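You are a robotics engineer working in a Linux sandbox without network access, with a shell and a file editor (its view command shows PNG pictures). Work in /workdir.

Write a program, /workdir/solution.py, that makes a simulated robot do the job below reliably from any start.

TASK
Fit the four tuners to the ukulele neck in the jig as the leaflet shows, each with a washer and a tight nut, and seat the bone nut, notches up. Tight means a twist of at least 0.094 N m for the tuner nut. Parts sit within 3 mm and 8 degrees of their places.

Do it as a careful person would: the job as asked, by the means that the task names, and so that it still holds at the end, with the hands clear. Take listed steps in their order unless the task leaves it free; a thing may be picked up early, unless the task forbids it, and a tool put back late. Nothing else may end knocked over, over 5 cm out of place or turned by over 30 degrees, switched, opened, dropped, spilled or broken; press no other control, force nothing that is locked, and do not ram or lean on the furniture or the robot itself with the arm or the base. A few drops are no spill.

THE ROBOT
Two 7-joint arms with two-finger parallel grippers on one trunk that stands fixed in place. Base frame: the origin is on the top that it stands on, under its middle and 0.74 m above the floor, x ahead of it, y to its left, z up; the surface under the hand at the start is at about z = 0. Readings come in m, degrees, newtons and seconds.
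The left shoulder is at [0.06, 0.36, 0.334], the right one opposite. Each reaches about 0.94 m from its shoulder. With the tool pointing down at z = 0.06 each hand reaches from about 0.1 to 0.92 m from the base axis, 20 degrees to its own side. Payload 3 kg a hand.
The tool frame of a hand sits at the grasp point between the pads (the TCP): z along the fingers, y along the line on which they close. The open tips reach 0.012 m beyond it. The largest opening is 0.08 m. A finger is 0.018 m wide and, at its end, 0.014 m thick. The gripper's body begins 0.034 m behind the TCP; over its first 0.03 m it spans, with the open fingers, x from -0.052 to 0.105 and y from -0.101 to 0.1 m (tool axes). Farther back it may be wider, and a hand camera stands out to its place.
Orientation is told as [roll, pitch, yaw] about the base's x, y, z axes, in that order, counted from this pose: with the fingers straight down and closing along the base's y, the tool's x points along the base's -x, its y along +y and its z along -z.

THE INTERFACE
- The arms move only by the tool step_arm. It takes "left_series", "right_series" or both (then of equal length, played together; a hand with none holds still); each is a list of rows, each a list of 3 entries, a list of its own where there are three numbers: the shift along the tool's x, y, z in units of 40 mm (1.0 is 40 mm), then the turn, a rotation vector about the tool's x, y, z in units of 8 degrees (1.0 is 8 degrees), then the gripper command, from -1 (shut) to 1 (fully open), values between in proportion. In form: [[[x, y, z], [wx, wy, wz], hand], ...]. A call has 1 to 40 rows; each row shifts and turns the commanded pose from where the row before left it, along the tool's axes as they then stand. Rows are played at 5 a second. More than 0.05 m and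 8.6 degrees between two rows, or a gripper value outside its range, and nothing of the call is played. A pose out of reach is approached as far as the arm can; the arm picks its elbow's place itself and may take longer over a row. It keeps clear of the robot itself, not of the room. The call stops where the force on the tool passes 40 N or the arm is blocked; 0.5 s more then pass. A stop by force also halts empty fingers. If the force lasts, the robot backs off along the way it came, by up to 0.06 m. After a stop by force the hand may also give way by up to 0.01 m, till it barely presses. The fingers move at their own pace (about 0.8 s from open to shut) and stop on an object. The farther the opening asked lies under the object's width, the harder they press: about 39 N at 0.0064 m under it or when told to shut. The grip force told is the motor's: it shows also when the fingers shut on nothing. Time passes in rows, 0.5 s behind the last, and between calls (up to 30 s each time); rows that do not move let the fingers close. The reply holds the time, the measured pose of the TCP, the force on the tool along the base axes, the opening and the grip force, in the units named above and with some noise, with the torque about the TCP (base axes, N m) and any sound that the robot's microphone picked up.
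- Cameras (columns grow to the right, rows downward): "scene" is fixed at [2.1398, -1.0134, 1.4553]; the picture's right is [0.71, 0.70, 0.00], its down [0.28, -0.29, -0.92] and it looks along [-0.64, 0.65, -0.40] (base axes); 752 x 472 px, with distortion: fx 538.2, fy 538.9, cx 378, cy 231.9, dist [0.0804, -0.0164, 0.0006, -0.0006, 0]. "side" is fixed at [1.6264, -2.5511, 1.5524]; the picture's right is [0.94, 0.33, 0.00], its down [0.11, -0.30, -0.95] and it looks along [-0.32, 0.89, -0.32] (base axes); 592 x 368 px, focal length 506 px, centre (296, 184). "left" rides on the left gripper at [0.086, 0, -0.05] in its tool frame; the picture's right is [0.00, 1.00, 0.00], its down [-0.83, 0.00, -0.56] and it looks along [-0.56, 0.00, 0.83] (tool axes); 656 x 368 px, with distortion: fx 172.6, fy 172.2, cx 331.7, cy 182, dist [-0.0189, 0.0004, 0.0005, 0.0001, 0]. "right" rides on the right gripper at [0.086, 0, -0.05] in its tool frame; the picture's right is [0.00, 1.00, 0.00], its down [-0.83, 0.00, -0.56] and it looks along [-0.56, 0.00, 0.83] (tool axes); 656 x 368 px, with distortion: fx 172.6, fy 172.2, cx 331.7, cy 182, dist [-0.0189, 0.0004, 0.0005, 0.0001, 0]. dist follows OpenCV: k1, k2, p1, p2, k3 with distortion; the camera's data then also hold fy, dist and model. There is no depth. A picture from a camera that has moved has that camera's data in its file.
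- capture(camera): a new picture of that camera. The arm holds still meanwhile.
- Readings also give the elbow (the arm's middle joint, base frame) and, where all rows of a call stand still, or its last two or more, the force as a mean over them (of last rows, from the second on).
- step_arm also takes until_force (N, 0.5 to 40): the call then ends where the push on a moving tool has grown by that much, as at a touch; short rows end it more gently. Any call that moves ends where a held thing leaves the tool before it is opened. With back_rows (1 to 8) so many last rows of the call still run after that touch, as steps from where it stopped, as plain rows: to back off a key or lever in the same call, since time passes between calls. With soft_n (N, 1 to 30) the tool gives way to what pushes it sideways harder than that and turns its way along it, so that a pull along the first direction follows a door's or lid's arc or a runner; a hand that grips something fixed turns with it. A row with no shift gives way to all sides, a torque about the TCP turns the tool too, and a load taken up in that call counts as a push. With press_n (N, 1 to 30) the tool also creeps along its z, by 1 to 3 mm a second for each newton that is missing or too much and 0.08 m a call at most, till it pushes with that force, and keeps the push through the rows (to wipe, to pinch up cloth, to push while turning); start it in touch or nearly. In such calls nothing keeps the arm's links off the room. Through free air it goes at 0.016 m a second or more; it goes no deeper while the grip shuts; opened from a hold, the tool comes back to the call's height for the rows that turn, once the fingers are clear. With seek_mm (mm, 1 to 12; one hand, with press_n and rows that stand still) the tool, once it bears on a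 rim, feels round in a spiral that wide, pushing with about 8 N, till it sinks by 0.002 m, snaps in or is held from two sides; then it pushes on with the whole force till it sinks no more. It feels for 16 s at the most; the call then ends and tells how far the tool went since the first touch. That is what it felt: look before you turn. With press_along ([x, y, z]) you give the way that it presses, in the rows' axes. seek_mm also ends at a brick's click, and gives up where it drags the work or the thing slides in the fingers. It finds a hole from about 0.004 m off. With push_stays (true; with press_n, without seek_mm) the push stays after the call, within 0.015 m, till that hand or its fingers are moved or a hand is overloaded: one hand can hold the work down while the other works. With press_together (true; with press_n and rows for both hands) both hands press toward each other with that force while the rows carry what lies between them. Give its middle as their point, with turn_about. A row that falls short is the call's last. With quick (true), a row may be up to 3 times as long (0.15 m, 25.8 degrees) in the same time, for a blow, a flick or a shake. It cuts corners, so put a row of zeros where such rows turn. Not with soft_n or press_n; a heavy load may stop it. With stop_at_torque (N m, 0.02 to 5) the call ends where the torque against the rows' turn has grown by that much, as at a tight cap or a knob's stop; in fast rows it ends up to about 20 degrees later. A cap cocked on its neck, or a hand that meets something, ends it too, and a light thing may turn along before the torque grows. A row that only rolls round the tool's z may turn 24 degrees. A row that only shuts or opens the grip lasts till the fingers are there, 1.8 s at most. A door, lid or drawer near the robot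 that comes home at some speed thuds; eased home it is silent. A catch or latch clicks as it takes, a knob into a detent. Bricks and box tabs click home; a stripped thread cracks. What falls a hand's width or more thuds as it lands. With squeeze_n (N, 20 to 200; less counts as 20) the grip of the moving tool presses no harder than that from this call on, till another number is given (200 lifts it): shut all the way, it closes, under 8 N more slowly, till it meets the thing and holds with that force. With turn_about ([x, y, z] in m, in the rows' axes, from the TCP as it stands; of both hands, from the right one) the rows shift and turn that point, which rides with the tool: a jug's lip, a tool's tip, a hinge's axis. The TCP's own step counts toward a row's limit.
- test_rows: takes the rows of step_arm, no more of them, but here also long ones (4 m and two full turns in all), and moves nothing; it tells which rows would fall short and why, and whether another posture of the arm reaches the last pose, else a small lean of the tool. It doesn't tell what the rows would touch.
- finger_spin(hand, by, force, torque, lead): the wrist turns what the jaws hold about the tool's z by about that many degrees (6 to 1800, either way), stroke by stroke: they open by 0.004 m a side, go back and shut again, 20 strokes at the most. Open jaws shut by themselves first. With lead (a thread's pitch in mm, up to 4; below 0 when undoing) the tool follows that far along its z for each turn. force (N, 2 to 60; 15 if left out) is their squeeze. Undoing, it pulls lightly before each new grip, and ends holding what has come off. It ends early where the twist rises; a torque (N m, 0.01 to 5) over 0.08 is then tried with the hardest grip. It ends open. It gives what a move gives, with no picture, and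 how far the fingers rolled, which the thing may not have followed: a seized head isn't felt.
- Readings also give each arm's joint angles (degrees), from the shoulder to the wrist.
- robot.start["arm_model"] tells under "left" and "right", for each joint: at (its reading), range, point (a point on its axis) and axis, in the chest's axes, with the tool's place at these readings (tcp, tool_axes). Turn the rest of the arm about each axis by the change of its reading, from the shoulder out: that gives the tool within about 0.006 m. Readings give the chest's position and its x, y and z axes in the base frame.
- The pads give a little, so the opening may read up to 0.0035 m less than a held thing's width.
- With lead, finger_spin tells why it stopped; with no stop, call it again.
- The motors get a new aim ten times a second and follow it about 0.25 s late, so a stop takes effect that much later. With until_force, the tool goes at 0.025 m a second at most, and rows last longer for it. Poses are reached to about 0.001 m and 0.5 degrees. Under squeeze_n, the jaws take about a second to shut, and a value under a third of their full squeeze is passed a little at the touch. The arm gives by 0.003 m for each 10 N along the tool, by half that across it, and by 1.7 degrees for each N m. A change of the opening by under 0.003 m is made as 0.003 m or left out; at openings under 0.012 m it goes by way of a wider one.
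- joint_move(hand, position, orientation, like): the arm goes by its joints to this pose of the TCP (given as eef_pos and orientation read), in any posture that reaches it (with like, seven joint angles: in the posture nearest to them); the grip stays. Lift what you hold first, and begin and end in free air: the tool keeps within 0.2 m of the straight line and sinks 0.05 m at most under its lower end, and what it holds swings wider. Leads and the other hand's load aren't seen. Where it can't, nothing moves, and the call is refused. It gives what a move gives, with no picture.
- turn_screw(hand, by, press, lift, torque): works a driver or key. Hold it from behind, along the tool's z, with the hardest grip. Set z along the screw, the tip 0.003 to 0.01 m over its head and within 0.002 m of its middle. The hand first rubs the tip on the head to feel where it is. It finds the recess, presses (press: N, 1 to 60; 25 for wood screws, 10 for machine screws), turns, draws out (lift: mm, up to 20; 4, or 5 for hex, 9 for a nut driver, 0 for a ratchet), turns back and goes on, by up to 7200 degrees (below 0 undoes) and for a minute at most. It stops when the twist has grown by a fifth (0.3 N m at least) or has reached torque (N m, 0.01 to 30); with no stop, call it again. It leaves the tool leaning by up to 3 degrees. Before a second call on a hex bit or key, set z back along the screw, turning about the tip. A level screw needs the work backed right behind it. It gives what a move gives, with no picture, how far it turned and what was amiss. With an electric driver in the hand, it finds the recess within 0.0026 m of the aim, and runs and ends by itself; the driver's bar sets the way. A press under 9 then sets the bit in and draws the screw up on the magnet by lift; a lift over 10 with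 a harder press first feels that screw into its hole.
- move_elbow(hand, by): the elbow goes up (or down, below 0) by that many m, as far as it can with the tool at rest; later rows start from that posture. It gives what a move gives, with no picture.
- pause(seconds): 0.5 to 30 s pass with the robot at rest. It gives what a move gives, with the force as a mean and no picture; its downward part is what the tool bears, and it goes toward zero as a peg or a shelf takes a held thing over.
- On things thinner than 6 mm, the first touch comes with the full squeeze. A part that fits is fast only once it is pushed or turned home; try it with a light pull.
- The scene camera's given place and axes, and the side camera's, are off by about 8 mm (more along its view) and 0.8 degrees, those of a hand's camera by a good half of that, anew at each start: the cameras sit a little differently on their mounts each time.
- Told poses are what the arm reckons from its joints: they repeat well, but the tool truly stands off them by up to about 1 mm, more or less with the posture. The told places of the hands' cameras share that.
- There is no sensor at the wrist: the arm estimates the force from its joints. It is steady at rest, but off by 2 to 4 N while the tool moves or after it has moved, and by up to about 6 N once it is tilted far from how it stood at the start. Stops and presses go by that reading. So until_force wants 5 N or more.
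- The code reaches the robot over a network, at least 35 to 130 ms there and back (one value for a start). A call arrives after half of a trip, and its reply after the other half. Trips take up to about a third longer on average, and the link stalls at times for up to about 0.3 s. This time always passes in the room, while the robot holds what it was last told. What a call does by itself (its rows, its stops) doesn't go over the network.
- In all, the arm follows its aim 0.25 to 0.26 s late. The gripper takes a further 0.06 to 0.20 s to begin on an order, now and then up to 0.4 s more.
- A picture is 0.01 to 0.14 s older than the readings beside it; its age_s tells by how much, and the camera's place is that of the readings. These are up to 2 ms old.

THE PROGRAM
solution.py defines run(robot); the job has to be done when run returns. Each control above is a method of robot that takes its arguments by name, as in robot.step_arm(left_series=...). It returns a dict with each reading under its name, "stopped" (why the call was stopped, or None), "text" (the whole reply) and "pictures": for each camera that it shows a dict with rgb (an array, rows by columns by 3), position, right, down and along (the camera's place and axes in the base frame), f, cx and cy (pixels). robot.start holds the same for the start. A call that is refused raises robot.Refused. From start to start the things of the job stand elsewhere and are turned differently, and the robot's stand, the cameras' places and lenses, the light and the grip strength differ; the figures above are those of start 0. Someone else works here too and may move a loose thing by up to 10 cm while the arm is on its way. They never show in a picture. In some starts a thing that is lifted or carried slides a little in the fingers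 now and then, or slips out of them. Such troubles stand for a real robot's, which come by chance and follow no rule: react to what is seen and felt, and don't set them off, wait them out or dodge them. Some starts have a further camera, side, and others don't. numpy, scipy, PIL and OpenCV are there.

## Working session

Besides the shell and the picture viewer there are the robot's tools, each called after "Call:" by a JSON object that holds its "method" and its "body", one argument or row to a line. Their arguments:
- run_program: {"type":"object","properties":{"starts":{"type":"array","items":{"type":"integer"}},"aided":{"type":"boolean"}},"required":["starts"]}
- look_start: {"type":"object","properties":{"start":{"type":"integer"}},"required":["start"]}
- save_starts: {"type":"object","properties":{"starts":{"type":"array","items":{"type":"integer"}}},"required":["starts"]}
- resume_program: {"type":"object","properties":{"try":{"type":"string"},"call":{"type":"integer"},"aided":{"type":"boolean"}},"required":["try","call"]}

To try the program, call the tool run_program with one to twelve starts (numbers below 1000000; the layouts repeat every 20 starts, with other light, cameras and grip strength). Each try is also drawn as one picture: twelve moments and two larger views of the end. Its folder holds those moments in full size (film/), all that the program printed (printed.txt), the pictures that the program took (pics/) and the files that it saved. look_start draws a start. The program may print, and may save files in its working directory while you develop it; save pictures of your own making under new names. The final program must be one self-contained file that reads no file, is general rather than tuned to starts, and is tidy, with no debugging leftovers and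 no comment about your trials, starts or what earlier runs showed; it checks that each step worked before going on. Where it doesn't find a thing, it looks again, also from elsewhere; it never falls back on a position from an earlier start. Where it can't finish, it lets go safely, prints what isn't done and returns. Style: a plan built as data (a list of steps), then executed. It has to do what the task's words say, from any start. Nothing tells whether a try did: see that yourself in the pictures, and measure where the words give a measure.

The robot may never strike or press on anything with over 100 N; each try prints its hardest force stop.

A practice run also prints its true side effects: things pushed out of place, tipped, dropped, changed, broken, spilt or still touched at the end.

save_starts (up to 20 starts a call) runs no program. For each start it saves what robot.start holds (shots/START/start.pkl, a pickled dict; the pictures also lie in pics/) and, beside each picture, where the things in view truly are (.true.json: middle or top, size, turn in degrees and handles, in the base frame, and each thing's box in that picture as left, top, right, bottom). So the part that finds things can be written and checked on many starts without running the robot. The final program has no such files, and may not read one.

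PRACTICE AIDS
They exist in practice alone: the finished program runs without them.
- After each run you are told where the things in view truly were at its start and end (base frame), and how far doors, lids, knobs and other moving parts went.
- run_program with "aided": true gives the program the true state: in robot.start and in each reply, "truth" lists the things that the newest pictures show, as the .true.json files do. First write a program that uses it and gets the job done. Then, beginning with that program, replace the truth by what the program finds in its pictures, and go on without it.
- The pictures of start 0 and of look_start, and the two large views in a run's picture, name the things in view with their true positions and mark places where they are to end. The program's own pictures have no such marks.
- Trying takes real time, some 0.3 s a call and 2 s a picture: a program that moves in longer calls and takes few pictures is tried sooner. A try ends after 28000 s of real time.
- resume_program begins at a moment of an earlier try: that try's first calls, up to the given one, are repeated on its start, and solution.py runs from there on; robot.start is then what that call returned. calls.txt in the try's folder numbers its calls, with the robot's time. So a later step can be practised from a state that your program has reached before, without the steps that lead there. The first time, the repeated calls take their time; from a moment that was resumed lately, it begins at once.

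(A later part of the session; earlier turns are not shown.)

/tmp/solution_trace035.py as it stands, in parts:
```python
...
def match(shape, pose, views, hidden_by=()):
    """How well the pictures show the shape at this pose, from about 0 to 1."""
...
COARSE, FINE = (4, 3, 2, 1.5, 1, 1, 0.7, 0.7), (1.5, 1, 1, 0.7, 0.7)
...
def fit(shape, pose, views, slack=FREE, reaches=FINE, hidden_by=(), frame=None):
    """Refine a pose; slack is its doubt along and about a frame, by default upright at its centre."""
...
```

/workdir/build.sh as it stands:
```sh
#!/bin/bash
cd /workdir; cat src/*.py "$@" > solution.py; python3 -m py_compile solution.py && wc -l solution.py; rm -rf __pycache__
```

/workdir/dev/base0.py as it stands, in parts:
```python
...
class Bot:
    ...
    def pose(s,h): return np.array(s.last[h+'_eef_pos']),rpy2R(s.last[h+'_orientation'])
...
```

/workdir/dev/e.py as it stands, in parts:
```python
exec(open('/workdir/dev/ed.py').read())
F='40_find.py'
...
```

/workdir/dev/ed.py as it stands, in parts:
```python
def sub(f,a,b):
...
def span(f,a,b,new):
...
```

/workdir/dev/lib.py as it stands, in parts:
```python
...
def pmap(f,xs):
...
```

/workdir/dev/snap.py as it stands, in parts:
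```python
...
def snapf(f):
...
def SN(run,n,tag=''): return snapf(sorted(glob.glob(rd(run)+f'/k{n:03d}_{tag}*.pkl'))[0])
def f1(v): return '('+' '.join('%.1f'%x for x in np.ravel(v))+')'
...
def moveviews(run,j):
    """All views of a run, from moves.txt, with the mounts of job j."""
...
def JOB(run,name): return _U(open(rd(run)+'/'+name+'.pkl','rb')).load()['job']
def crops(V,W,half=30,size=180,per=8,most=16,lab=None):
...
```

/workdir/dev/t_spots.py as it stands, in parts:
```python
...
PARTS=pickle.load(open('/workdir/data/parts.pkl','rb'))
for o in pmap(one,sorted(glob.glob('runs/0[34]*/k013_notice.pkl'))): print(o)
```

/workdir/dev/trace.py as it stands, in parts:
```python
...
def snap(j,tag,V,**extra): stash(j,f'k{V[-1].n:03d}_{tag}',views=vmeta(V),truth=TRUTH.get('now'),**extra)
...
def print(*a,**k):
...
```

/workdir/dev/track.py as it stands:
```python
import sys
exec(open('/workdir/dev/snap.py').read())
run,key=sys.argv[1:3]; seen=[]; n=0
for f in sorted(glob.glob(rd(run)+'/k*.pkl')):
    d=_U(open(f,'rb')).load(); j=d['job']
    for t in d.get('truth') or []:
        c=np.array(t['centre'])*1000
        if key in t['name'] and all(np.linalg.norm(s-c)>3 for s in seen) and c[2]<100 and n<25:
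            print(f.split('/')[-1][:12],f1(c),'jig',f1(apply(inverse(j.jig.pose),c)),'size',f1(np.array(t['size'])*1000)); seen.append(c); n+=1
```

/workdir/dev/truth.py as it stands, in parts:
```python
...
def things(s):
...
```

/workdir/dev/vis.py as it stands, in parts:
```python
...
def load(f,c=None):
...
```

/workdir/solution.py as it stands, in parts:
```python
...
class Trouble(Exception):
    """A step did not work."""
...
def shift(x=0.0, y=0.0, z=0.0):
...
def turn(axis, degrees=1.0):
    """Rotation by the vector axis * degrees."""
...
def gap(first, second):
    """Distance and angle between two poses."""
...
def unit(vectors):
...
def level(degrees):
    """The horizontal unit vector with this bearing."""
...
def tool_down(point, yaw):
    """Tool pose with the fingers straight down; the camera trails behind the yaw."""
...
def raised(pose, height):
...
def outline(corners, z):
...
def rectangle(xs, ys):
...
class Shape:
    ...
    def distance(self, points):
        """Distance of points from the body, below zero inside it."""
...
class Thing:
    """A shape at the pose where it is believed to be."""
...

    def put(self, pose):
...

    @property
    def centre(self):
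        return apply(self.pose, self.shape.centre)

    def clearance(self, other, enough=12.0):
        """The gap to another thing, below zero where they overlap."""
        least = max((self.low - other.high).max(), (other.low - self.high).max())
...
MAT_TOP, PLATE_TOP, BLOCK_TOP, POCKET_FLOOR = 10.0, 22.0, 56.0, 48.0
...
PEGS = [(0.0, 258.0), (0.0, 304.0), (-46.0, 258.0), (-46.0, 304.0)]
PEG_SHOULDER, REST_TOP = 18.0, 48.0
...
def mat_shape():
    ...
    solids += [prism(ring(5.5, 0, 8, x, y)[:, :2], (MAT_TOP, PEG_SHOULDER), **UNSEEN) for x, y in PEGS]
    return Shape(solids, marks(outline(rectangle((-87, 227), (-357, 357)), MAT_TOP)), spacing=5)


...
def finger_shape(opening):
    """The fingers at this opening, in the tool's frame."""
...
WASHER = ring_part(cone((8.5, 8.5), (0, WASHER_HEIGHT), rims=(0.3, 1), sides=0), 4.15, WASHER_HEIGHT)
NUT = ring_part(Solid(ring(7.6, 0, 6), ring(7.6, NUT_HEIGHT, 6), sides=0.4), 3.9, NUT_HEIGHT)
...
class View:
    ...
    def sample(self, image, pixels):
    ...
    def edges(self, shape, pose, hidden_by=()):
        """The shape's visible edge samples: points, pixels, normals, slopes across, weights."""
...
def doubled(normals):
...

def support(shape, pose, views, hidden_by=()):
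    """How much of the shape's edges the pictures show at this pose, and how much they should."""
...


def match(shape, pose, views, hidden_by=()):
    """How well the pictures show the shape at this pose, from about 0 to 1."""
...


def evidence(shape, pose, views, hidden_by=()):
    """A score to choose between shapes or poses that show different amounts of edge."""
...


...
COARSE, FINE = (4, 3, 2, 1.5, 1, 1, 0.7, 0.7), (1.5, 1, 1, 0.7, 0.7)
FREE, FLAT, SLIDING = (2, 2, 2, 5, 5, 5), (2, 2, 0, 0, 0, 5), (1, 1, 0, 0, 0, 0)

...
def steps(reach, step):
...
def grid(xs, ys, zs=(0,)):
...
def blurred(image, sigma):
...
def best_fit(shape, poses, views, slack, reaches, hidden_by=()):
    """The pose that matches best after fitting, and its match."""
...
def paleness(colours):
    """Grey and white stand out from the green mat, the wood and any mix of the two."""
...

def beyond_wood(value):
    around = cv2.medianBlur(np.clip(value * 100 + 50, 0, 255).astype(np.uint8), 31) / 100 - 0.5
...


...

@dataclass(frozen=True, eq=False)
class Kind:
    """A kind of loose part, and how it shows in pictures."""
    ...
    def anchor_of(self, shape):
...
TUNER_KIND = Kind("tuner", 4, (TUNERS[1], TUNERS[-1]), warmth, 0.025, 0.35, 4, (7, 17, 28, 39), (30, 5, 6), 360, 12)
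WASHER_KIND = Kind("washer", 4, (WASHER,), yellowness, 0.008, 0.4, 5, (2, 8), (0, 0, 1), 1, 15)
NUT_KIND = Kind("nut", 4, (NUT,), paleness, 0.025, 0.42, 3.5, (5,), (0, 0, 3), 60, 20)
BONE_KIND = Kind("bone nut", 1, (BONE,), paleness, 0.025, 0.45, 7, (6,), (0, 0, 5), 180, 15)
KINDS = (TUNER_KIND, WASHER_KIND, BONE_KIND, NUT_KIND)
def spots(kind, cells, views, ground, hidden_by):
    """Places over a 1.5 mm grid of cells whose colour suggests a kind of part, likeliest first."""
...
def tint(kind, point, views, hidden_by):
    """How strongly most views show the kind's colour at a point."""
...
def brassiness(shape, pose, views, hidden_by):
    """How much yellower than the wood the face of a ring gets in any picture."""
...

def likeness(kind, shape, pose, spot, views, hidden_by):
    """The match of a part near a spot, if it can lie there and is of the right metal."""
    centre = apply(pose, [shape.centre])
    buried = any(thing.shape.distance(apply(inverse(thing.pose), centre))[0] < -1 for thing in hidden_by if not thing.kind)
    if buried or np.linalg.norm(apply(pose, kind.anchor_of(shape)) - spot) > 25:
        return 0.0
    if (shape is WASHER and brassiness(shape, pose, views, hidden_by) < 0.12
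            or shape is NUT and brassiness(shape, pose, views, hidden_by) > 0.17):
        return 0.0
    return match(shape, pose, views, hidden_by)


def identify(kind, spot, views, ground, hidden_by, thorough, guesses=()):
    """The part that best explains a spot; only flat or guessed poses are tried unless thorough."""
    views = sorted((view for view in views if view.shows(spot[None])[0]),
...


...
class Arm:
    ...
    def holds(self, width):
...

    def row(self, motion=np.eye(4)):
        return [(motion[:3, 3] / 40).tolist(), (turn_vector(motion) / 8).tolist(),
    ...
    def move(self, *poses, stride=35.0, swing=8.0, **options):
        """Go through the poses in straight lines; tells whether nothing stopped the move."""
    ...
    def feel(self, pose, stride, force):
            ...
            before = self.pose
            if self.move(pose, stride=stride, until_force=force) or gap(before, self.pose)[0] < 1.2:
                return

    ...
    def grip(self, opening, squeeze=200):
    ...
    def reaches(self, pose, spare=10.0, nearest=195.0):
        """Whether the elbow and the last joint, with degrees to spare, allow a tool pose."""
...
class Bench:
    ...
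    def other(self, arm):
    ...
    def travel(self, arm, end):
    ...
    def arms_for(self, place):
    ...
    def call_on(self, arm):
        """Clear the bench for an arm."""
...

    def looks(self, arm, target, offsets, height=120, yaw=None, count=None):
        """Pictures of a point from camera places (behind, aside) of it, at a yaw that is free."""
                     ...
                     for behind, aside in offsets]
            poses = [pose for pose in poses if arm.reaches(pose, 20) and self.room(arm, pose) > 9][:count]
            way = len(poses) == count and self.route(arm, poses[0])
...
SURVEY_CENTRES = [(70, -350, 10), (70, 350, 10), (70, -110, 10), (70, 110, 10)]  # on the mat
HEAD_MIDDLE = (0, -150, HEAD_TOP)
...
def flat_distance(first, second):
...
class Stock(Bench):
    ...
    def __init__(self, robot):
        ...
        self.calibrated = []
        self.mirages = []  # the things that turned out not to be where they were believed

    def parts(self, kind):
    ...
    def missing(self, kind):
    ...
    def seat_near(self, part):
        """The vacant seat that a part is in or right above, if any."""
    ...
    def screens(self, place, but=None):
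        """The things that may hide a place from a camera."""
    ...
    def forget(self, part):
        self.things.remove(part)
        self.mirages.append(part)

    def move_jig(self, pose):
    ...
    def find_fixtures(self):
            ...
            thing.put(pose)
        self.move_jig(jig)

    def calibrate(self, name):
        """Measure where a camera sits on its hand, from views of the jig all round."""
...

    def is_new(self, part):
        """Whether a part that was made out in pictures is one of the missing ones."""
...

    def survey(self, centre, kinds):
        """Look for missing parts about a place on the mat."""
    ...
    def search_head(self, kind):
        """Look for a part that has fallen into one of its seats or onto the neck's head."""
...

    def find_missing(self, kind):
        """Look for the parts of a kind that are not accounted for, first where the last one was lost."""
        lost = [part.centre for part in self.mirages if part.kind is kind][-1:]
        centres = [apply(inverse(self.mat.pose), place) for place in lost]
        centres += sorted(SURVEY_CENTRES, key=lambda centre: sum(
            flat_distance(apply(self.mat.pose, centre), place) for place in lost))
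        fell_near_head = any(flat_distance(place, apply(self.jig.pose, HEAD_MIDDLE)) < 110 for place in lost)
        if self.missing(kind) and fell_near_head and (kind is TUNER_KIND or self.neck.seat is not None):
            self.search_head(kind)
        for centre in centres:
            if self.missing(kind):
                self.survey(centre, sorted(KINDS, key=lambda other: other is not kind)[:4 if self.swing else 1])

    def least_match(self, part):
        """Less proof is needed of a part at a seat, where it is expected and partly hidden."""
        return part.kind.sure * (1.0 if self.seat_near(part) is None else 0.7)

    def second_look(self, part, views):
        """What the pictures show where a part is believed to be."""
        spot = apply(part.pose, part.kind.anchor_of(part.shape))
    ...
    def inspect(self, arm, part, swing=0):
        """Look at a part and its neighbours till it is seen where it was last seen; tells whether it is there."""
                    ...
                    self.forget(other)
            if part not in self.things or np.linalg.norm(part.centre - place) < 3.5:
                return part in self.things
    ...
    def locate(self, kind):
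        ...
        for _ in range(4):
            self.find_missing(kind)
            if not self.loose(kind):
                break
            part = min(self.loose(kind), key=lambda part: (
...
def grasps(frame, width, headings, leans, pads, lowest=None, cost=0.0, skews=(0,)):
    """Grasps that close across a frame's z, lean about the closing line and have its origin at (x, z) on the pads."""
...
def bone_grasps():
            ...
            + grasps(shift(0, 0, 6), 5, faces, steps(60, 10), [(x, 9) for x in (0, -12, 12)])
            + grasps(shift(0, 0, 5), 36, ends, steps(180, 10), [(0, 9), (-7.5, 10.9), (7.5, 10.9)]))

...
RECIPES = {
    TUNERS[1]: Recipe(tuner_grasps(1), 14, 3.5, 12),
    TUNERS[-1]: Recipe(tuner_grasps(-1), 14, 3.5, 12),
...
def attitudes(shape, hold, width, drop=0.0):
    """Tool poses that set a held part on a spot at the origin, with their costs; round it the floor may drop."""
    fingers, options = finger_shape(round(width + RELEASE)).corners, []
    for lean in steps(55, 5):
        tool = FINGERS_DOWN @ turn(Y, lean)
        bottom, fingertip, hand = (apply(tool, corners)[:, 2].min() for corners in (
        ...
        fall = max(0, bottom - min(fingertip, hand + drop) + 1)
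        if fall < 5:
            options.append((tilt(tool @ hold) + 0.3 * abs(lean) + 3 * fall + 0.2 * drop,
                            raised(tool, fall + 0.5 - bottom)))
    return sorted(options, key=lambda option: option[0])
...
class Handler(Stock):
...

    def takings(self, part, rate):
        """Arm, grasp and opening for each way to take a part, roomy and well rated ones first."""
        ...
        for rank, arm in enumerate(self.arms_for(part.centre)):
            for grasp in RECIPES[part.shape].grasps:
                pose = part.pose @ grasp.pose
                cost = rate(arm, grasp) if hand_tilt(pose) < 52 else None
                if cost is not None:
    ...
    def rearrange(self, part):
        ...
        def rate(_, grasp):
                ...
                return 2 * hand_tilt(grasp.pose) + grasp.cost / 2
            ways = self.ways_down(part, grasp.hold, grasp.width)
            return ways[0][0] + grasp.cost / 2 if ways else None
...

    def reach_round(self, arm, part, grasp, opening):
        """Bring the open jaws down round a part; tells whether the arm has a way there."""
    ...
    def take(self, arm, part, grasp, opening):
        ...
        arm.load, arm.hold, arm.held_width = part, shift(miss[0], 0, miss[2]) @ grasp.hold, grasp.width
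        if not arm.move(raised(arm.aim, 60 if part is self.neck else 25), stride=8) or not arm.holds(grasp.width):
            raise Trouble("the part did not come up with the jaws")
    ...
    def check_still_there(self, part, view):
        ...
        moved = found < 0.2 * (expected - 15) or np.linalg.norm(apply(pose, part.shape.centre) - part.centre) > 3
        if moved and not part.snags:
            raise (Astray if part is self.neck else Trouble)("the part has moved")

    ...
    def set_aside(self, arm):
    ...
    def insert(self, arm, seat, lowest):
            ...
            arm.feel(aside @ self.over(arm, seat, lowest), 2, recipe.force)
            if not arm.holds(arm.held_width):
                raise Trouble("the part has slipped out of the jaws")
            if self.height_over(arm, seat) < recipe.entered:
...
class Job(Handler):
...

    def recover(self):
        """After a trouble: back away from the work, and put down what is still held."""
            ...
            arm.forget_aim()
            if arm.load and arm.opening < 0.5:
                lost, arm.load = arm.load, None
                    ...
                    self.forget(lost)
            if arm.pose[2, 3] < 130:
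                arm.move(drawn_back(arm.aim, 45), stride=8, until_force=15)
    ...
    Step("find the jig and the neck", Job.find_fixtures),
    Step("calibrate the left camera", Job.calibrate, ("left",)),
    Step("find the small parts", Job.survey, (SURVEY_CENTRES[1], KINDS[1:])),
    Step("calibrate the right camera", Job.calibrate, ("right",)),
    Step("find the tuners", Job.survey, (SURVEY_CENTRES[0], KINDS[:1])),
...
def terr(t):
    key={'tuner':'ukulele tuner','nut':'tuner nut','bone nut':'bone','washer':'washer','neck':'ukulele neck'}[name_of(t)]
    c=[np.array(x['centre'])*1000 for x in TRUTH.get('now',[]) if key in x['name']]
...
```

```bash
cd /workdir
cat > dev/t_bone.py <<'E'
exec(open('/workdir/dev/snap.py').read())
src=open('/workdir/dev/fake.py').read().split('\n',1)[1]; exec(src)
for n in (396,400):
    j,V=SN('040_start17',n,'still'); p=j.loose(BONE_KIND)[0]
    print(n,f1(p.centre),f1(apply(inverse(j.jig.pose),p.centre)))
    def rate(_, grasp):
        ways = j.ways_down(p, grasp.hold, grasp.width)
        return ways[0][0] + grasp.cost / 2 if ways else None
    for arm,g,o in itertools.islice(j.takings(p,rate),4):
        q=p.pose@g.pose; print(' ',arm.name,'tilt %.0f'%hand_tilt(q),'cam z %.2f'%q[2,0],'pad',f1(apply(g.hold,BONE.centre)),o)
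        print('     ',[(round(c),round(tilt(t@g.hold)),round(hand_tilt(t)*np.sign(t[2,0])),d) for c,t,d in j.ways_down(p,g.hold,g.width)])
        r=next(j.resting_places(arm,p,g.hold,g.width),None); print('     rest',r is not None and (f1(r[:3,3]),round(tilt(r@g.hold))))
E
python dev/t_bone.py
```

```text
396 (586.3 -43.2 50.5) (162.3 -151.0 50.5)
  right tilt 50 cam z 0.77 pad (-7.5 0.0 10.9) 50
      [(33, 25, -15, 0.0), (33, 30, -10, 0.0), (33, 20, -20, 0.0), (40, 25, -15, 38.0), (41, 30, -10, 38.0), (41, 20, -20, 38.0)]
     rest ('(488.9 -339.1 15.8)', 25)
  right tilt 0 cam z -0.00 pad (-7.5 0.0 10.9) 50
      [(59, 45, 45, 0.0), (59, 35, 55, 38.0), (60, 40, 50, 0.0), (62, 50, 40, 0.0), (63, 40, 50, 38.0), (66, 45, 45, 38.0)]
     rest ('(495.2 -349.9 18.8)', 45)
  right tilt 30 cam z -0.50 pad (7.5 0.0 10.9) 50
      [(54, 50, 10, 0.0), (54, 45, 15, 0.0), (54, 40, 20, 0.0), (61, 50, 10, 38.0), (61, 45, 15, 38.0), (61, 40, 20, 38.0)]
     rest ('(498.6 -355.8 15.3)', 50)
  right tilt 40 cam z 0.64 pad (-7.5 0.0 10.9) 50
      [(43, 40, -10, 0.0), (43, 35, -15, 0.0), (43, 30, -20, 0.0), (51, 40, -10, 38.0), (51, 35, -15, 38.0), (51, 30, -20, 38.0)]
     rest ('(489.3 -339.8 15.4)', 40)
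400 (493.7 -349.0 2.5) (71.6 -457.4 2.5)
  right tilt 40 cam z 0.64 pad (-7.5 -0.0 10.9) 50
      [(43, 40, -10, 0.0), (43, 35, -15, 0.0), (43, 30, -20, 0.0), (51, 40, -10, 38.0), (51, 35, -15, 38.0), (51, 30, -20, 38.0)]
     rest ('(489.3 -339.8 15.4)', 40)
  right tilt 0 cam z 0.00 pad (-7.5 0.0 10.9) 50
      [(59, 45, 45, 0.0), (59, 35, 55, 38.0), (60, 40, 50, 0.0), (62, 50, 40, 0.0), (63, 40, 50, 38.0), (66, 45, 45, 38.0)]
     rest ('(495.2 -349.9 18.8)', 45)
  right tilt 30 cam z 0.50 pad (-7.5 -0.0 10.9) 50
      [(54, 50, -10, 0.0), (54, 45, -15, 0.0), (54, 40, -20, 0.0), (61, 50, -10, 38.0), (61, 45, -15, 38.0), (61, 40, -20, 38.0)]
     rest ('(489.3 -339.8 15.3)', 50)
  right tilt 0 cam z -0.00 pad (7.5 -0.0 10.9) 50
      [(66, 45, -45, 38.0), (70, 50, -40, 38.0), (72, 65, -25, 0.0), (73, 55, -35, 38.0), (76, 70, -20, 0.0), (80, 75, -15, 0.0)]
     rest ('(587.2 -43.7 66.8)', 45)
```

```bash
cd /workdir; grep -h -B3 -A3 "  hold" runs/040_start20/log.txt | cut -c1-120 | head -24; for f in runs/037*/log.txt runs/040*/log.txt; do awk -v f=$(basename $(dirname $f)) '/  take /{t=$0} /  hold /{split(t,a," "); if ($0 ~ /true \(/) print f, a[3], a[4], a[5],a[6], a[7], $2,$3,$4,$6,$7,$8}' $f; done | grep -v "tuner True" | head -30
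```

```text
  look 113 nut (15.4 301.7 10.0) y7 t0 s0.79 true+0.5 moved 0.2
  hover 114 m0.60 w66 (0.6 0.0 0.0)
  take left washer True tilt 15 yaw -88 open+14 cost 8 w15.6 miss (-0.5 0.0 -0.0)
  hold 115 m0.22 w15.6 true (0.4 -0.8 -1.7) 
  jig 115 1 True (0.3 1.0) m0.47
  jig 116 2 True (0.6 -0.1) m0.47
   tap (0.2 -0.4 13.7)
037_start11 washer True tilt 15 yaw 116 m0.34 w15.7 (0.4 -0.3 -2.0)
037_start11 washer True tilt 15 yaw 117 m0.20 w15.7 (-0.1 -0.0 -2.0)
037_start13 washer True tilt 15 yaw 102 m0.15 w15.1 (0.6 -0.5 2.0)
037_start13 washer True tilt 15 yaw 103 m0.14 w15.1 (0.4 0.3 1.8)
037_start2 nut True tilt 0 yaw 128 m0.10 w12.0 (0.3 0.2 -1.8)
037_start4 washer True tilt 15 yaw 111 m0.38 w15.5 (-1.9 -0.0 1.1)
037_start4 washer True tilt 15 yaw 112 m0.47 w15.5 (-2.9 -0.1 0.8)
037_start5 nut True tilt 0 yaw 168 m0.04 w12.0 (0.2 0.1 1.8)
037_start5 bone nut True tilt 13 181 m0.53 w4.1 (-1.8 -0.3 0.2)
040_start20 washer True tilt 15 yaw 115 m0.22 w15.6 (0.4 -0.8 -1.7)
040_start21 washer True tilt 15 yaw 111 m0.34 w15.8 (-0.9 -0.4 -1.6)
040_start21 nut True tilt 0 yaw 132 m0.19 w12.0 (-0.2 -0.2 1.6)
040_start21 nut True tilt 0 yaw 133 m0.20 w12.0 (-0.1 -0.4 2.2)
040_start35 washer True tilt 20 yaw 103 m0.34 w16.0 (-2.0 0.3 -1.4)
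040_start35 washer True tilt 20 yaw 117 m0.28 w15.8 (-0.5 1.2 -2.0)
040_start35 washer True tilt 20 yaw 118 m0.31 w15.8 (-0.7 0.7 -1.7)
```

```bash
cd /workdir; cat > dev/t_mat.py <<'E'
exec(open('/workdir/dev/snap.py').read())
def one(run):
    j=JOB(run,'step02'); V=moveviews(run,j); C=[V[n] for n in range(4,9)]; h=j.things[1:4]
    def e(p): L=inverse(j.jig.pose)@p; return f1([*L[:2,3],bearing(L[:3,0])*6.3])
    a=fit(MAT,j.mat.pose,C,(2,2,0,0,0,.5),COARSE[1:],h); b=fit(MAT,j.jig.pose,C,(2,2,0,0,0,.5),COARSE[1:],h)
    S=[V[n] for n in range(9,14)]; c=fit(MAT,a,S,(2,2,0,0,0,0),COARSE[2:],h)
    return run,e(j.mat.pose),e(a),'%.2f'%match(MAT,a,C,h),e(b),'%.2f'%match(MAT,b,C,h),e(c)
for r in pmap(one,[d.split('/')[-1] for d in sorted(glob.glob('runs/040*'))]): print(*r)
E
OMP_NUM_THREADS=1 python dev/t_mat.py; grep -n "w0.7\|w0.8" runs/040_start9/moves.txt | head -3 | cut -c1-220; python dev/track.py 040_start9 washer | tail -4
```

```text
040_start11 (0.4 -0.3 0.2) (0.9 1.2 -0.4) 0.75 (0.9 1.2 -0.4) 0.75 (-0.8 0.5 -0.4)
040_start14 (0.3 -1.7 -1.4) (1.1 0.5 -0.4) 0.71 (1.1 0.5 -0.4) 0.71 (-1.5 0.7 -0.4)
040_start16 (0.1 -0.0 -0.0) (1.0 -0.4 -0.5) 0.77 (1.0 -0.4 -0.5) 0.77 (-1.2 0.9 -0.5)
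040_start17 (-2.0 -1.5 1.0) (0.6 0.0 -0.4) 0.78 (0.6 0.0 -0.4) 0.78 (-1.1 0.8 -0.4)
040_start20 (0.4 1.1 -2.8) (0.7 0.7 -0.0) 0.73 (0.7 0.7 -0.0) 0.73 (-1.9 0.7 -0.0)
040_start21 (-1.3 -0.8 2.0) (0.1 0.4 0.3) 0.81 (0.1 0.4 0.3) 0.81 (-0.4 -0.1 0.3)
040_start23 (0.8 0.6 -0.8) (0.6 0.4 -0.3) 0.74 (0.6 0.4 -0.3) 0.74 (-0.8 3.4 -0.3)
040_start30 (0.8 0.8 0.2) (0.7 -0.2 -0.7) 0.77 (0.7 -0.2 -0.7) 0.77 (-1.6 1.4 -0.7)
040_start32 (1.8 0.9 -3.4) (0.3 0.3 -0.0) 0.82 (0.3 0.3 0.0) 0.82 (-0.4 1.2 -0.0)
040_start35 (2.2 1.5 2.0) (0.7 0.1 -1.0) 0.80 (0.7 0.1 -1.0) 0.80 (-1.6 0.8 -1.0)
040_start39 (1.5 -0.6 -4.5) (0.3 -0.1 -0.5) 0.79 (0.3 -0.1 -0.5) 0.79 (-1.0 0.3 -0.5)
040_start9 (1.2 0.3 -0.7) (0.6 0.2 -0.7) 0.80 (0.6 0.2 -0.7) 0.80 (-0.1 0.4 -0.7)
292:416 step_arm left 7  (541.6 225.2 75.2) (0.2 0.3 -54.2) F (0.0 0.4 0.0) w0.7 j (-33.3 29.4 44.6 134.1 -42.5 31.2 -8.7) stopped in row 7 (left hand): the held thing left the tool; the commanded pose is now the 
294:418 step_arm left 8 {'until_force': 15} (541.3 225.0 120.0) (0.3 0.2 -54.1) F (0.2 1.8 0.2) w0.7 j (-39.4 22.9 52.4 135.8 -33.8 34.4 -14.6) 
296:420 step_arm left 8 {'until_force': 15} (541.5 224.6 164.8) (0.3 0.2 -54.1) F (-0.3 1.3 -0.1) w0.7 j (-46.6 15.9 61.2 136.4 -23.5 38.2 -21.6) 
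k013_notice. (425.0 264.0 19.0) jig (0.9 304.0 19.0) size (17.0 17.0 2.0)
k033_still13 (379.0 264.0 19.0) jig (-45.6 304.5 19.0) size (17.0 17.0 2.0)
k034_hold.pk (379.0 218.0 19.0) jig (-45.6 258.5 19.0) size (17.0 17.0 2.0)
k101_jig.pkl (444.0 -213.0 73.0) jig (18.4 -173.9 73.0) size (17.0 17.0 2.0)
```

```bash
cd /workdir; cat > dev/e41.py <<'E'
exec(open('/workdir/dev/ed.py').read())
# ---- shapes
sub('20_shapes','rectangle((-87, 227), (-357, 357))','rectangle((-86.4, 226), (-357.5, 357.5))')
# ---- vision
sub('30_vision','FREE, FLAT, SLIDING = (2, 2, 2, 5, 5, 5), (2, 2, 0, 0, 0, 5), (1, 1, 0, 0, 0, 0)','FREE, FLAT = (2, 2, 2, 5, 5, 5), (2, 2, 0, 0, 0, 5)')
span('30_vision','def support(','def match(','''def support(shape, pose, views, hidden_by=(), across=None):
    """How much of the shape's edges (or of those across a level way) the pictures show, and how much they should."""
    total, weight = 0.0, 3.0 if across is None else 1.0
    for view in views:
        _, pixels, normals, slopes, weights = view.edges(shape, pose, hidden_by)
        if across is not None:
            weights = weights * (unit(slopes * (1, 1, 0)) @ across) ** 8
        if len(pixels):
            found = view.sample(view.directions, pixels[None])[0]
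            total += (found * doubled(normals)).sum(1) @ weights
            weight += weights.sum()
    return total, weight


''')
sub('30_vision','def evidence(','''def weakest_match(shape, pose, views, hidden_by):
    """The match of the edges that run the worst shown way; a mere straight edge scores nothing."""
    return min(np.divide(*support(shape, pose, views, hidden_by, level(way))) for way in range(0, 180, 30))


def evidence(''')
# ---- find
sub('40_find','def beyond_wood(','''def steeliness(colours):
    """A nut shows pale unless it mirrors the wood, and its hole is a dark dot."""
    shade = blurred(np.log(colours + 8.0).mean(2), 2)
    xx, yy, xy = (cv2.Sobel(shade, -1, *order) for order in ((2, 0), (0, 2), (1, 1)))
    return paleness(colours) + np.maximum(0, xx + yy - np.hypot(xx - yy, 2 * xy))


def beyond_wood(''')
sub('40_find','(NUT,), paleness, 0.025,','(NUT,), steeliness, 0.025,')
span('40_find','def likeness(','def identify(','''def likeness(kind, shape, pose, spot, views, hidden_by):
    """The match of a part near a spot, if it can lie there, is of the right metal and shows all round."""
    core = apply(pose, shape.centre + (shape.corners - shape.centre) * (0.5 if kind is not TUNER_KIND else 0))
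    buried = any(thing.shape.distance(apply(inverse(thing.pose), core)).min() < -1 for thing in hidden_by if not thing.kind)
    if buried or np.linalg.norm(apply(pose, kind.anchor_of(shape)) - spot) > 25:
        return 0.0
    if (shape is WASHER and brassiness(shape, pose, views, hidden_by) < 0.12
            or shape is NUT and brassiness(shape, pose, views, hidden_by) > 0.17):
        return 0.0
    return min(match(shape, pose, views, hidden_by),
               weakest_match(shape, pose, views, hidden_by) + (0.22 if shape in (WASHER, NUT) else 0.4))


''')
# ---- arm
sub('50_arm','''    def row(self''','''    @property
    def has_slipped(self):
        """Whether the load has turned in the jaws or has left them."""
        return self.load is not None and not self.holds(self.held_width)

    def row(self''')
sub('50_arm','''            if self.move(pose, stride=stride, until_force=force) or gap(before, self.pose)[0] < 1.2:
''','''            if self.move(pose, stride=stride, until_force=force) or self.has_slipped or gap(before, self.pose)[0] < 1.2:
''')
sub('60_bench','arm.reaches(pose, 20) and','arm.reaches(pose, 20, 215) and')
sub('60_bench','''    def looks(self''','''    def tip_out(self, arm, place):
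        """Tilt a hand over a place, so that a small part that rides on its fingers slides off."""
        upright = tool_down(place + 50 * Z, self.swing - 45 * arm.side)
        self.travel(self.call_on(arm), upright)
        for pose in (upright @ turn(Y, -55), upright):
            self.travel(arm, pose)

    def looks(self''')
# ---- stock
sub('70_stock','''        self.mirages = []  # the things that turned out not to be where they were believed
''','''        self.mirages = []  # places where a part was believed to be and was not
        self.losses = []  # kind and place of the parts that were lost, and the arm that had them
        self.fresh_loss = False
''')
sub('70_stock','''        self.mirages.append(part)
''','''        self.mirages.append(part.centre)

    def note_loss(self, part, arm=None):
        self.losses.append((part.kind, part.centre, arm))
        self.fresh_loss = True

    def mirages_at(self, place):
        return sum(flat_distance(place, mirage) < 7 for mirage in self.mirages)
''')
sub('70_stock','''        self.move_jig(jig)
        self.calibrated.append(arm)''','''        self.move_jig(jig)
        self.mat.put(best_fit(MAT, [self.mat.pose, jig], views, (2, 2, 0, 0, 0, 0.5), COARSE[1:], self.things[1:4])[0])
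        self.calibrated.append(arm)''')
span('70_stock','    def is_new(','    def survey(','''    def is_distinct(self, part):
        """Whether a part is not merely another one, seen again."""
        return all(np.linalg.norm(part.centre - other.centre) > 8 for other in self.things[4:]
                   if other is not part and (other.kind is part.kind or other.seat is None))

    def is_new(self, part):
        """Whether a part that was made out in pictures can be one of the missing ones."""
        return (self.missing(part.kind) > 0 and self.is_distinct(part)
                and (not part.score or all(part.clearance(other) > -1.5 for other in self.things[4:])))

    def is_plain(self, part, views):
        """Whether pictures from afar leave no doubt of a part; stray edges and corners resemble rings."""
        tilted = tilt(part.pose) > 15
        return (part.score > part.kind.sure + 0.1 * tilted and not (tilted and part.shape in (WASHER, NUT))
                and not self.mirages_at(part.centre)
                and (part.kind is not NUT_KIND or tint(NUT_KIND, part.centre, views, self.things[:4]) > 0.07))

    def notice(self, kind, views, centre):
        """Add the missing parts of a kind that the pictures show plainly; gives the doubtful ones, likeliest first."""
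        def is_open(spot):
            return (-150 < apply(inverse(self.mat.pose), spot)[0] < 258 and flat_distance(spot, centre) < 330
                    and all(part.shape.distance(apply(inverse(part.pose), [spot]))[0] > 4 for part in self.things[4:]))

        ground, cells, hunches = self.ground(), centre + grid(steps(230, 1.5), steps(230, 1.5))[:, :, 0], []
        pegs = apply(self.mat.pose, outline(PEGS, PEG_SHOULDER + 1)) if kind is WASHER_KIND else []
        places = sorted(spots(kind, cells, views, ground, self.things[:4]), key=self.mirages_at)
        for candidates, thorough, most in ((pegs, False, 4), (places, False, 10), (places, True, 4)):
            found = [identify(kind, spot, views, ground, self.screens(spot), thorough)
                     for spot in list(filter(is_open, candidates))[:most + self.missing(kind)] if self.missing(kind)]
            for part in sorted(found, key=lambda part: -part.score):
                on_post = kind is NUT_KIND and self.seat_near(part) is not None
                if part.score > 0.75 * kind.sure and self.is_new(part) and not on_post:
                    (self.things if self.is_plain(part, views) else hunches).append(part)
        hunches.sort(key=lambda part: self.mirages_at(part.centre) - part.score)
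        mere_spots = [Thing(kind.shapes[0], shift(*spot - kind.anchor), kind) for spot in filter(is_open, places)
                      if kind is NUT_KIND or self.swing]
        return hunches[:2] + mere_spots[:3]

    def follow_up(self, hunches):
        """Keep those of some doubtful parts that two close looks bear out."""
        refuted = []
        for part in filter(self.is_new, hunches):
            place = part.centre
            if len(refuted) < 5 and all(flat_distance(place, other) > 7 for other in refuted):
                self.things.append(part)
                arm = self.call_on(self.arms_for(place)[0])
                if not (self.inspect(arm, part) and self.inspect(arm, part, 80)):
                    refuted.append(place)
        self.mirages += refuted

''')
span('70_stock','    def find_missing(','    def least_match(','''    def find_missing(self, kind):
        """Look for the parts of a kind that are not accounted for, first where they were lost."""
        self.losses, self.fresh_loss = [loss for loss in self.losses if self.missing(loss[0])], False
        losses = [loss[1:] for loss in self.losses[::-1] if loss[0] is kind][:2]
        kinds = sorted(KINDS, key=lambda other: other is not kind)[:4 if self.swing else 1]
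        for place, _ in losses:
            near_head = flat_distance(place, apply(self.jig.pose, HEAD_MIDDLE)) < 110
            if self.missing(kind) and near_head and (kind is TUNER_KIND or self.neck.seat is not None):
                self.search_head(kind)
            if self.missing(kind):
                self.survey(apply(inverse(self.mat.pose), place), kinds)
        for arm in {arm.name: arm for _, arm in losses if arm and kind is WASHER_KIND and self.missing(kind)}.values():
            self.tip_out(arm, apply(self.mat.pose, (145, 60 * arm.side, MAT_TOP)))
        for centre in sorted(SURVEY_CENTRES, key=lambda centre: sum(
                flat_distance(apply(self.mat.pose, centre), place) for place, _ in losses)):
            if self.missing(kind):
                self.survey(centre, kinds)

''')
sub('70_stock','''            if part not in self.things or np.linalg''','''            if part in self.things and not self.is_distinct(part):
                self.things.remove(part)
            if part not in self.things or np.linalg''')
sub('70_stock','''            self.find_missing(kind)
            if not self.loose(kind):
                break''','''            if self.fresh_loss or not self.loose(kind):
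                self.find_missing(kind)
            if not self.loose(kind):
                break''')
sub('70_stock','''                return part
        self.things =''','''                return part
            self.note_loss(part)
        self.things =''')
# ---- handling
sub('80_handling','ends, steps(180, 10), [(0, 9)','ends, steps(180, 5), [(0, 9)')
sub('80_handling','''@dataclass(frozen=True, eq=False)
class Recipe''','''def pinches(part, headings):
    """Grasps across a ring or the bone nut in whatever way it lies; it may turn as the jaws close."""
    frame, corners = inverse(part.pose) @ shift(*part.centre), apply(part.pose, part.shape.corners)
    widths = [np.ptp(corners @ level(heading + 90)) for heading in headings]
    pads = list(itertools.product(steps(9, 3), (6, 9, 11.5)))
    return [grasp for heading, width in zip(headings, widths)
            for grasp in grasps(frame, width, [heading], steps(20, 20), pads, cost=4 * width)]


@dataclass(frozen=True, eq=False)
class Recipe''')
sub('80_handling','''    fingers, options = finger_shape(round(width + RELEASE)).corners, []
''','''    fingers, options = finger_shape(round(width + RELEASE)).corners, []
    topples = 1 if shape in (WASHER, NUT) else 2
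''')
sub('80_handling','''        if fall < 5:
            options.append((tilt(tool @ hold) + 0.3 * abs(lean) + 3 * fall + 0.2 * drop,
                            raised(tool, fall + 0.5 - bottom)))''','''        options.append((topples * tilt(tool @ hold) + 0.3 * abs(lean) + 1.5 * fall + 20 * max(0, fall - 9) + 0.2 * drop,
                        raised(tool, fall + 0.5 - bottom)))''')
sub('80_handling','''    def takings(self, part, rate):''','''    def takings(self, part, rate, choice=None):''')
sub('80_handling','''            for grasp in RECIPES[part.shape].grasps:
                pose = part.pose @ grasp.pose
                cost =''','''            for grasp in choice or RECIPES[part.shape].grasps:
                pose = part.pose @ grasp.pose
                cost =''')
span('80_handling','''            ways = self.ways_down(part, grasp.hold''','''    def reach_round(''','''            return self.ways_down(part, grasp.hold, grasp.width)[0][0] + grasp.cost / 2

        options = [self.takings(part, rate)]
        if part.shape in (WASHER, NUT, BONE):
            headings = bearing(self.mat.pose[:3, 0]) + np.arange(0, 360, 10)
            options.append(self.takings(part, lambda _, grasp: grasp.cost, pinches(part, headings)))
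        for arm, grasp, opening in itertools.chain(*(itertools.islice(option, 60) for option in options)):
            can_rest = next(self.resting_places(arm, part, grasp.hold, grasp.width), None) is not None
            if can_rest and self.take(arm, part, grasp, opening):
                return self.set_aside(arm)
        if part.kind and part.snags > 1:
            self.forget(part)
        raise Trouble("there is no room to take hold of the part")

''')
sub('80_handling','''        if moved and not part.snags:
            raise''','''        if moved and not self.mirages_at(part.centre):  # a part that was found there again merely shows badly
            self.mirages.append(part.centre)
            raise''')
sub('80_handling','''        if not arm.move(raised(arm.aim, 60 if part is self.neck else 25), stride=8) or not arm.holds(grasp.width):''','''        if not arm.move(raised(arm.aim, 60 if part is self.neck else 25), stride=8) or arm.has_slipped:''')
sub('80_handling','''            if not arm.holds(arm.held_width):
                raise Trouble("the part has slipped''','''            if arm.has_slipped:
                raise Trouble("the part has slipped''')
# ---- job
span('90_job','''            if arm.load and arm.opening < 0.5:''','''            if arm.pose[2, 3] < 130''','''            if arm.has_slipped:
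                self.handle_slip(arm)
''')
sub('90_job','''    def recover(self):''','''    def handle_slip(self, arm):
        """Open jaws that have shut on nothing or may have caught the work; else the part has only turned in them."""
        part, between_jaws = arm.load, Thing(finger_shape(0), arm.pose)
        if part.kind:
            self.note_loss(part, arm)
        if arm.opening < 0.35 or any(between_jaws.clearance(thing) < 1 for thing in self.things if thing is not part):
            arm.load = None
            arm.grip(arm.held_width + RELEASE)
            if part.kind:
                self.things.remove(part)

    def recover(self):''')
sub('90_job','''    Step("calibrate the left camera", Job.calibrate, ("left",)),
    Step("find the small parts", Job.survey, (SURVEY_CENTRES[1], KINDS[1:])),
''','''    Step("calibrate the left camera", Job.calibrate, ("left",)),
    Step("find the small parts", Job.survey, (SURVEY_CENTRES[1], KINDS[1:])),
''')
E
python dev/e41.py && ./build.sh && python -c "
import ast;ast.parse(open('solution.py').read())"; cat dev/ed.py | head -12
cat > dev/t_notice.py <<'E'
exec(open('/workdir/dev/snap.py').read())
def one(f):
    j,V=snapf(f); d=_U(open(f,'rb')).load(); run=f.split('/')[-2]; j.mirages=[]; j.things=j.things[:4]; j.mat.put(j.jig.pose)
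    T=[]
    for g in glob.glob(f.rsplit('/',1)[0]+'/k0[012]*.pkl'): T+=_U(open(g,'rb')).load()['truth'] or []
    def err(p): key={'bone nut':'bone','nut':'tuner nut','washer':'washer'}[p.kind.name]; return min([np.linalg.norm(np.array(t['centre'])*1000-p.centre) for t in T if key in t['name']]+[99])
    out=run
    for k in KINDS[1:]:
        H=j.notice(k,V,apply(j.mat.pose,SURVEY_CENTRES[1])); out+=' | '+' '.join('%.2f%s'%(p.score,'!'*int(err(p)>4)) for p in j.parts(k))
        if j.missing(k): out+=' H:'+' '.join('%.2f%s'%(p.score,'*'*int(err(p)<8)) for p in H)
    return out
for o in pmap(one,sorted(glob.glob('runs/0[34]*/k013_notice.pkl'))): print(o)
E
OMP_NUM_THREADS=1 python dev/t_notice.py
```

```text
def sub(f,a,b):
    f='/workdir/src/'+f; s=open(f).read(); assert s.count(a)==1,(f,a,s.count(a)); open(f,'w').write(s.replace(a,b))
def span(f,a,b,new):
    f='/workdir/src/'+f; s=open(f).read(); assert s.count(a)==1,(f,a,s.count(a)); i=s.index(a); k=s.index(b,i+1) if b else len(s); open(f,'w').write(s[:i]+new+s[k:])Traceback (most recent call last):
  File "/workdir/dev/e41.py", line 3, in <module>
    sub('20_shapes','rectangle((-87, 227), (-357, 357))','rectangle((-86.4, 226), (-357.5, 357.5))')
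    ~~~^^^^^^^^^^^^^^^^^^^^^^^^^^^^^^^^^^^^^^^^^^^^^^^^^^^^^^^^^^^^^^^^^^^^^^^^^^^^^^^^^^^^^^^^^^^^^
  File "<string>", line 2, in sub
FileNotFoundError: [Errno 2] No such file or directory: '/workdir/src/20_shapes'
multiprocessing.pool.RemoteTraceback: 
"""
Traceback (most recent call last):
  File "/workdir/dev/t_notice.py", line 5, in one
    for g in glob.glob(f.rsplit('/',1)[0]+'/k0[012]*.pkl'): T+=_U(open(g,'rb')).load()['truth'] or []
                                                               ~~~~~~~~~~~~~~~~~~~~~~~^^^^^^^^^
KeyError: 'truth'
"""

The above exception was the direct cause of the following exception:

Traceback (most recent call last):
  File "/workdir/dev/t_notice.py", line 12, in <module>
    for o in pmap(one,sorted(glob.glob('runs/0[34]*/k013_notice.pkl'))): print(o)
             ~~~~^^^^^^^^^^^^^^^^^^^^^^^^^^^^^^^^^^^^^^^^^^^^^^^^^^^^^^
  File "<string>", line 26, in pmap
KeyError: 'truth'
```

```bash
cd /workdir; sed -i "s#f='/workdir/src/'+f;#f='/workdir/src/'+f.removesuffix('.py')+'.py';#" dev/ed.py; python dev/e41.py && ./build.sh && python -c "
import ast;ast.parse(open('solution.py').read())"; sed -i "s/.load()\['truth'\] or/.load().get('truth') or/" dev/t_notice.py; OMP_NUM_THREADS=1 python dev/t_notice.py 2>&1 | tail -24 | cut -c1-170
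```

```text
2112 solution.py
037_start11 | 0.78! 0.74! 0.68! 0.65! |  H:0.42 0.40 | 0.66! 0.64! 0.56! H:0.00 0.00 0.00
037_start13 | 0.75! 0.74! 0.70! 0.62! | 0.63! | 0.63! 0.54! 0.52! 0.47!
037_start16 | 0.76! 0.68! 0.68! 0.59! | 0.59! | 0.63! 0.61! 0.44! H:0.42 0.41 0.00 0.00 0.00
037_start17 | 0.69! 0.68! 0.68! 0.60! | 0.68! | 0.65! 0.64! 0.62! 0.49!
037_start18 | 0.76! 0.66! 0.64! 0.60! | 0.65! | 0.66! 0.64! 0.55! 0.44!
037_start2 | 0.77! 0.68! 0.66! 0.62! | 0.64! | 0.72! 0.67! 0.66! 0.51!
037_start4 | 0.73! 0.66! 0.64! 0.64! |  H:0.42 0.39 | 0.62! 0.58! 0.55! 0.44!
037_start5 | 0.78! 0.66! 0.65! 0.59! | 0.57! | 0.71! 0.66! 0.62! 0.59!
037_start7 | 0.78! 0.70! 0.70! 0.67! |  H:0.38 0.38 | 0.71! 0.67! 0.63! 0.54!
037_start8 | 0.78! 0.68! 0.66! 0.60! |  H:0.45 0.44 | 0.62! 0.61! 0.60! 0.45!
037_start9 | 0.70! 0.70! 0.68! 0.64! | 0.61! | 0.72! 0.69! 0.69! 0.60!
040_start11 | 0.74 0.74 0.70 0.64 | 0.72 | 0.65 0.64 0.58 H:0.00* 0.00 0.00
040_start14 | 0.78 0.69 0.68! 0.66 | 0.65 | 0.61 0.60 0.50! 0.44
040_start16 | 0.78 0.67 0.66 0.65 | 0.62 | 0.63 0.60 0.47 H:0.41* 0.40* 0.00* 0.00 0.00
040_start17 | 0.70 0.68! 0.67 0.66! | 0.59 | 0.65 0.63 0.60 0.49!
040_start20 | 0.71 0.69 0.68! 0.66! | 0.72 | 0.70 0.64 0.62 0.54
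040_start21 | 0.77 0.71 0.66 0.63 |  H:0.41* 0.41* | 0.78 0.75 0.74 0.70
040_start23 | 0.77 0.72 0.65 0.60 |  H:0.38* 0.35* | 0.63 0.57 0.57 H:0.45* 0.00* 0.00 0.00
040_start30 | 0.76 0.69 0.67! 0.67! | 0.58 | 0.66 0.65 0.60! 0.59
040_start32 | 0.78 0.72 0.67 0.63 |  H:0.35* 0.35* | 0.73 0.68 0.68 0.56
040_start35 | 0.77 0.70 0.67! 0.66 | 0.66 | 0.69 0.68 0.68 0.57
040_start39 | 0.78 0.67 0.65 0.65 |  H:0.52* 0.36* | 0.73 0.70 0.68 0.60
040_start9 | 0.73 0.69 0.68! 0.67! | 0.64 | 0.71 0.69 0.67! 0.61
```

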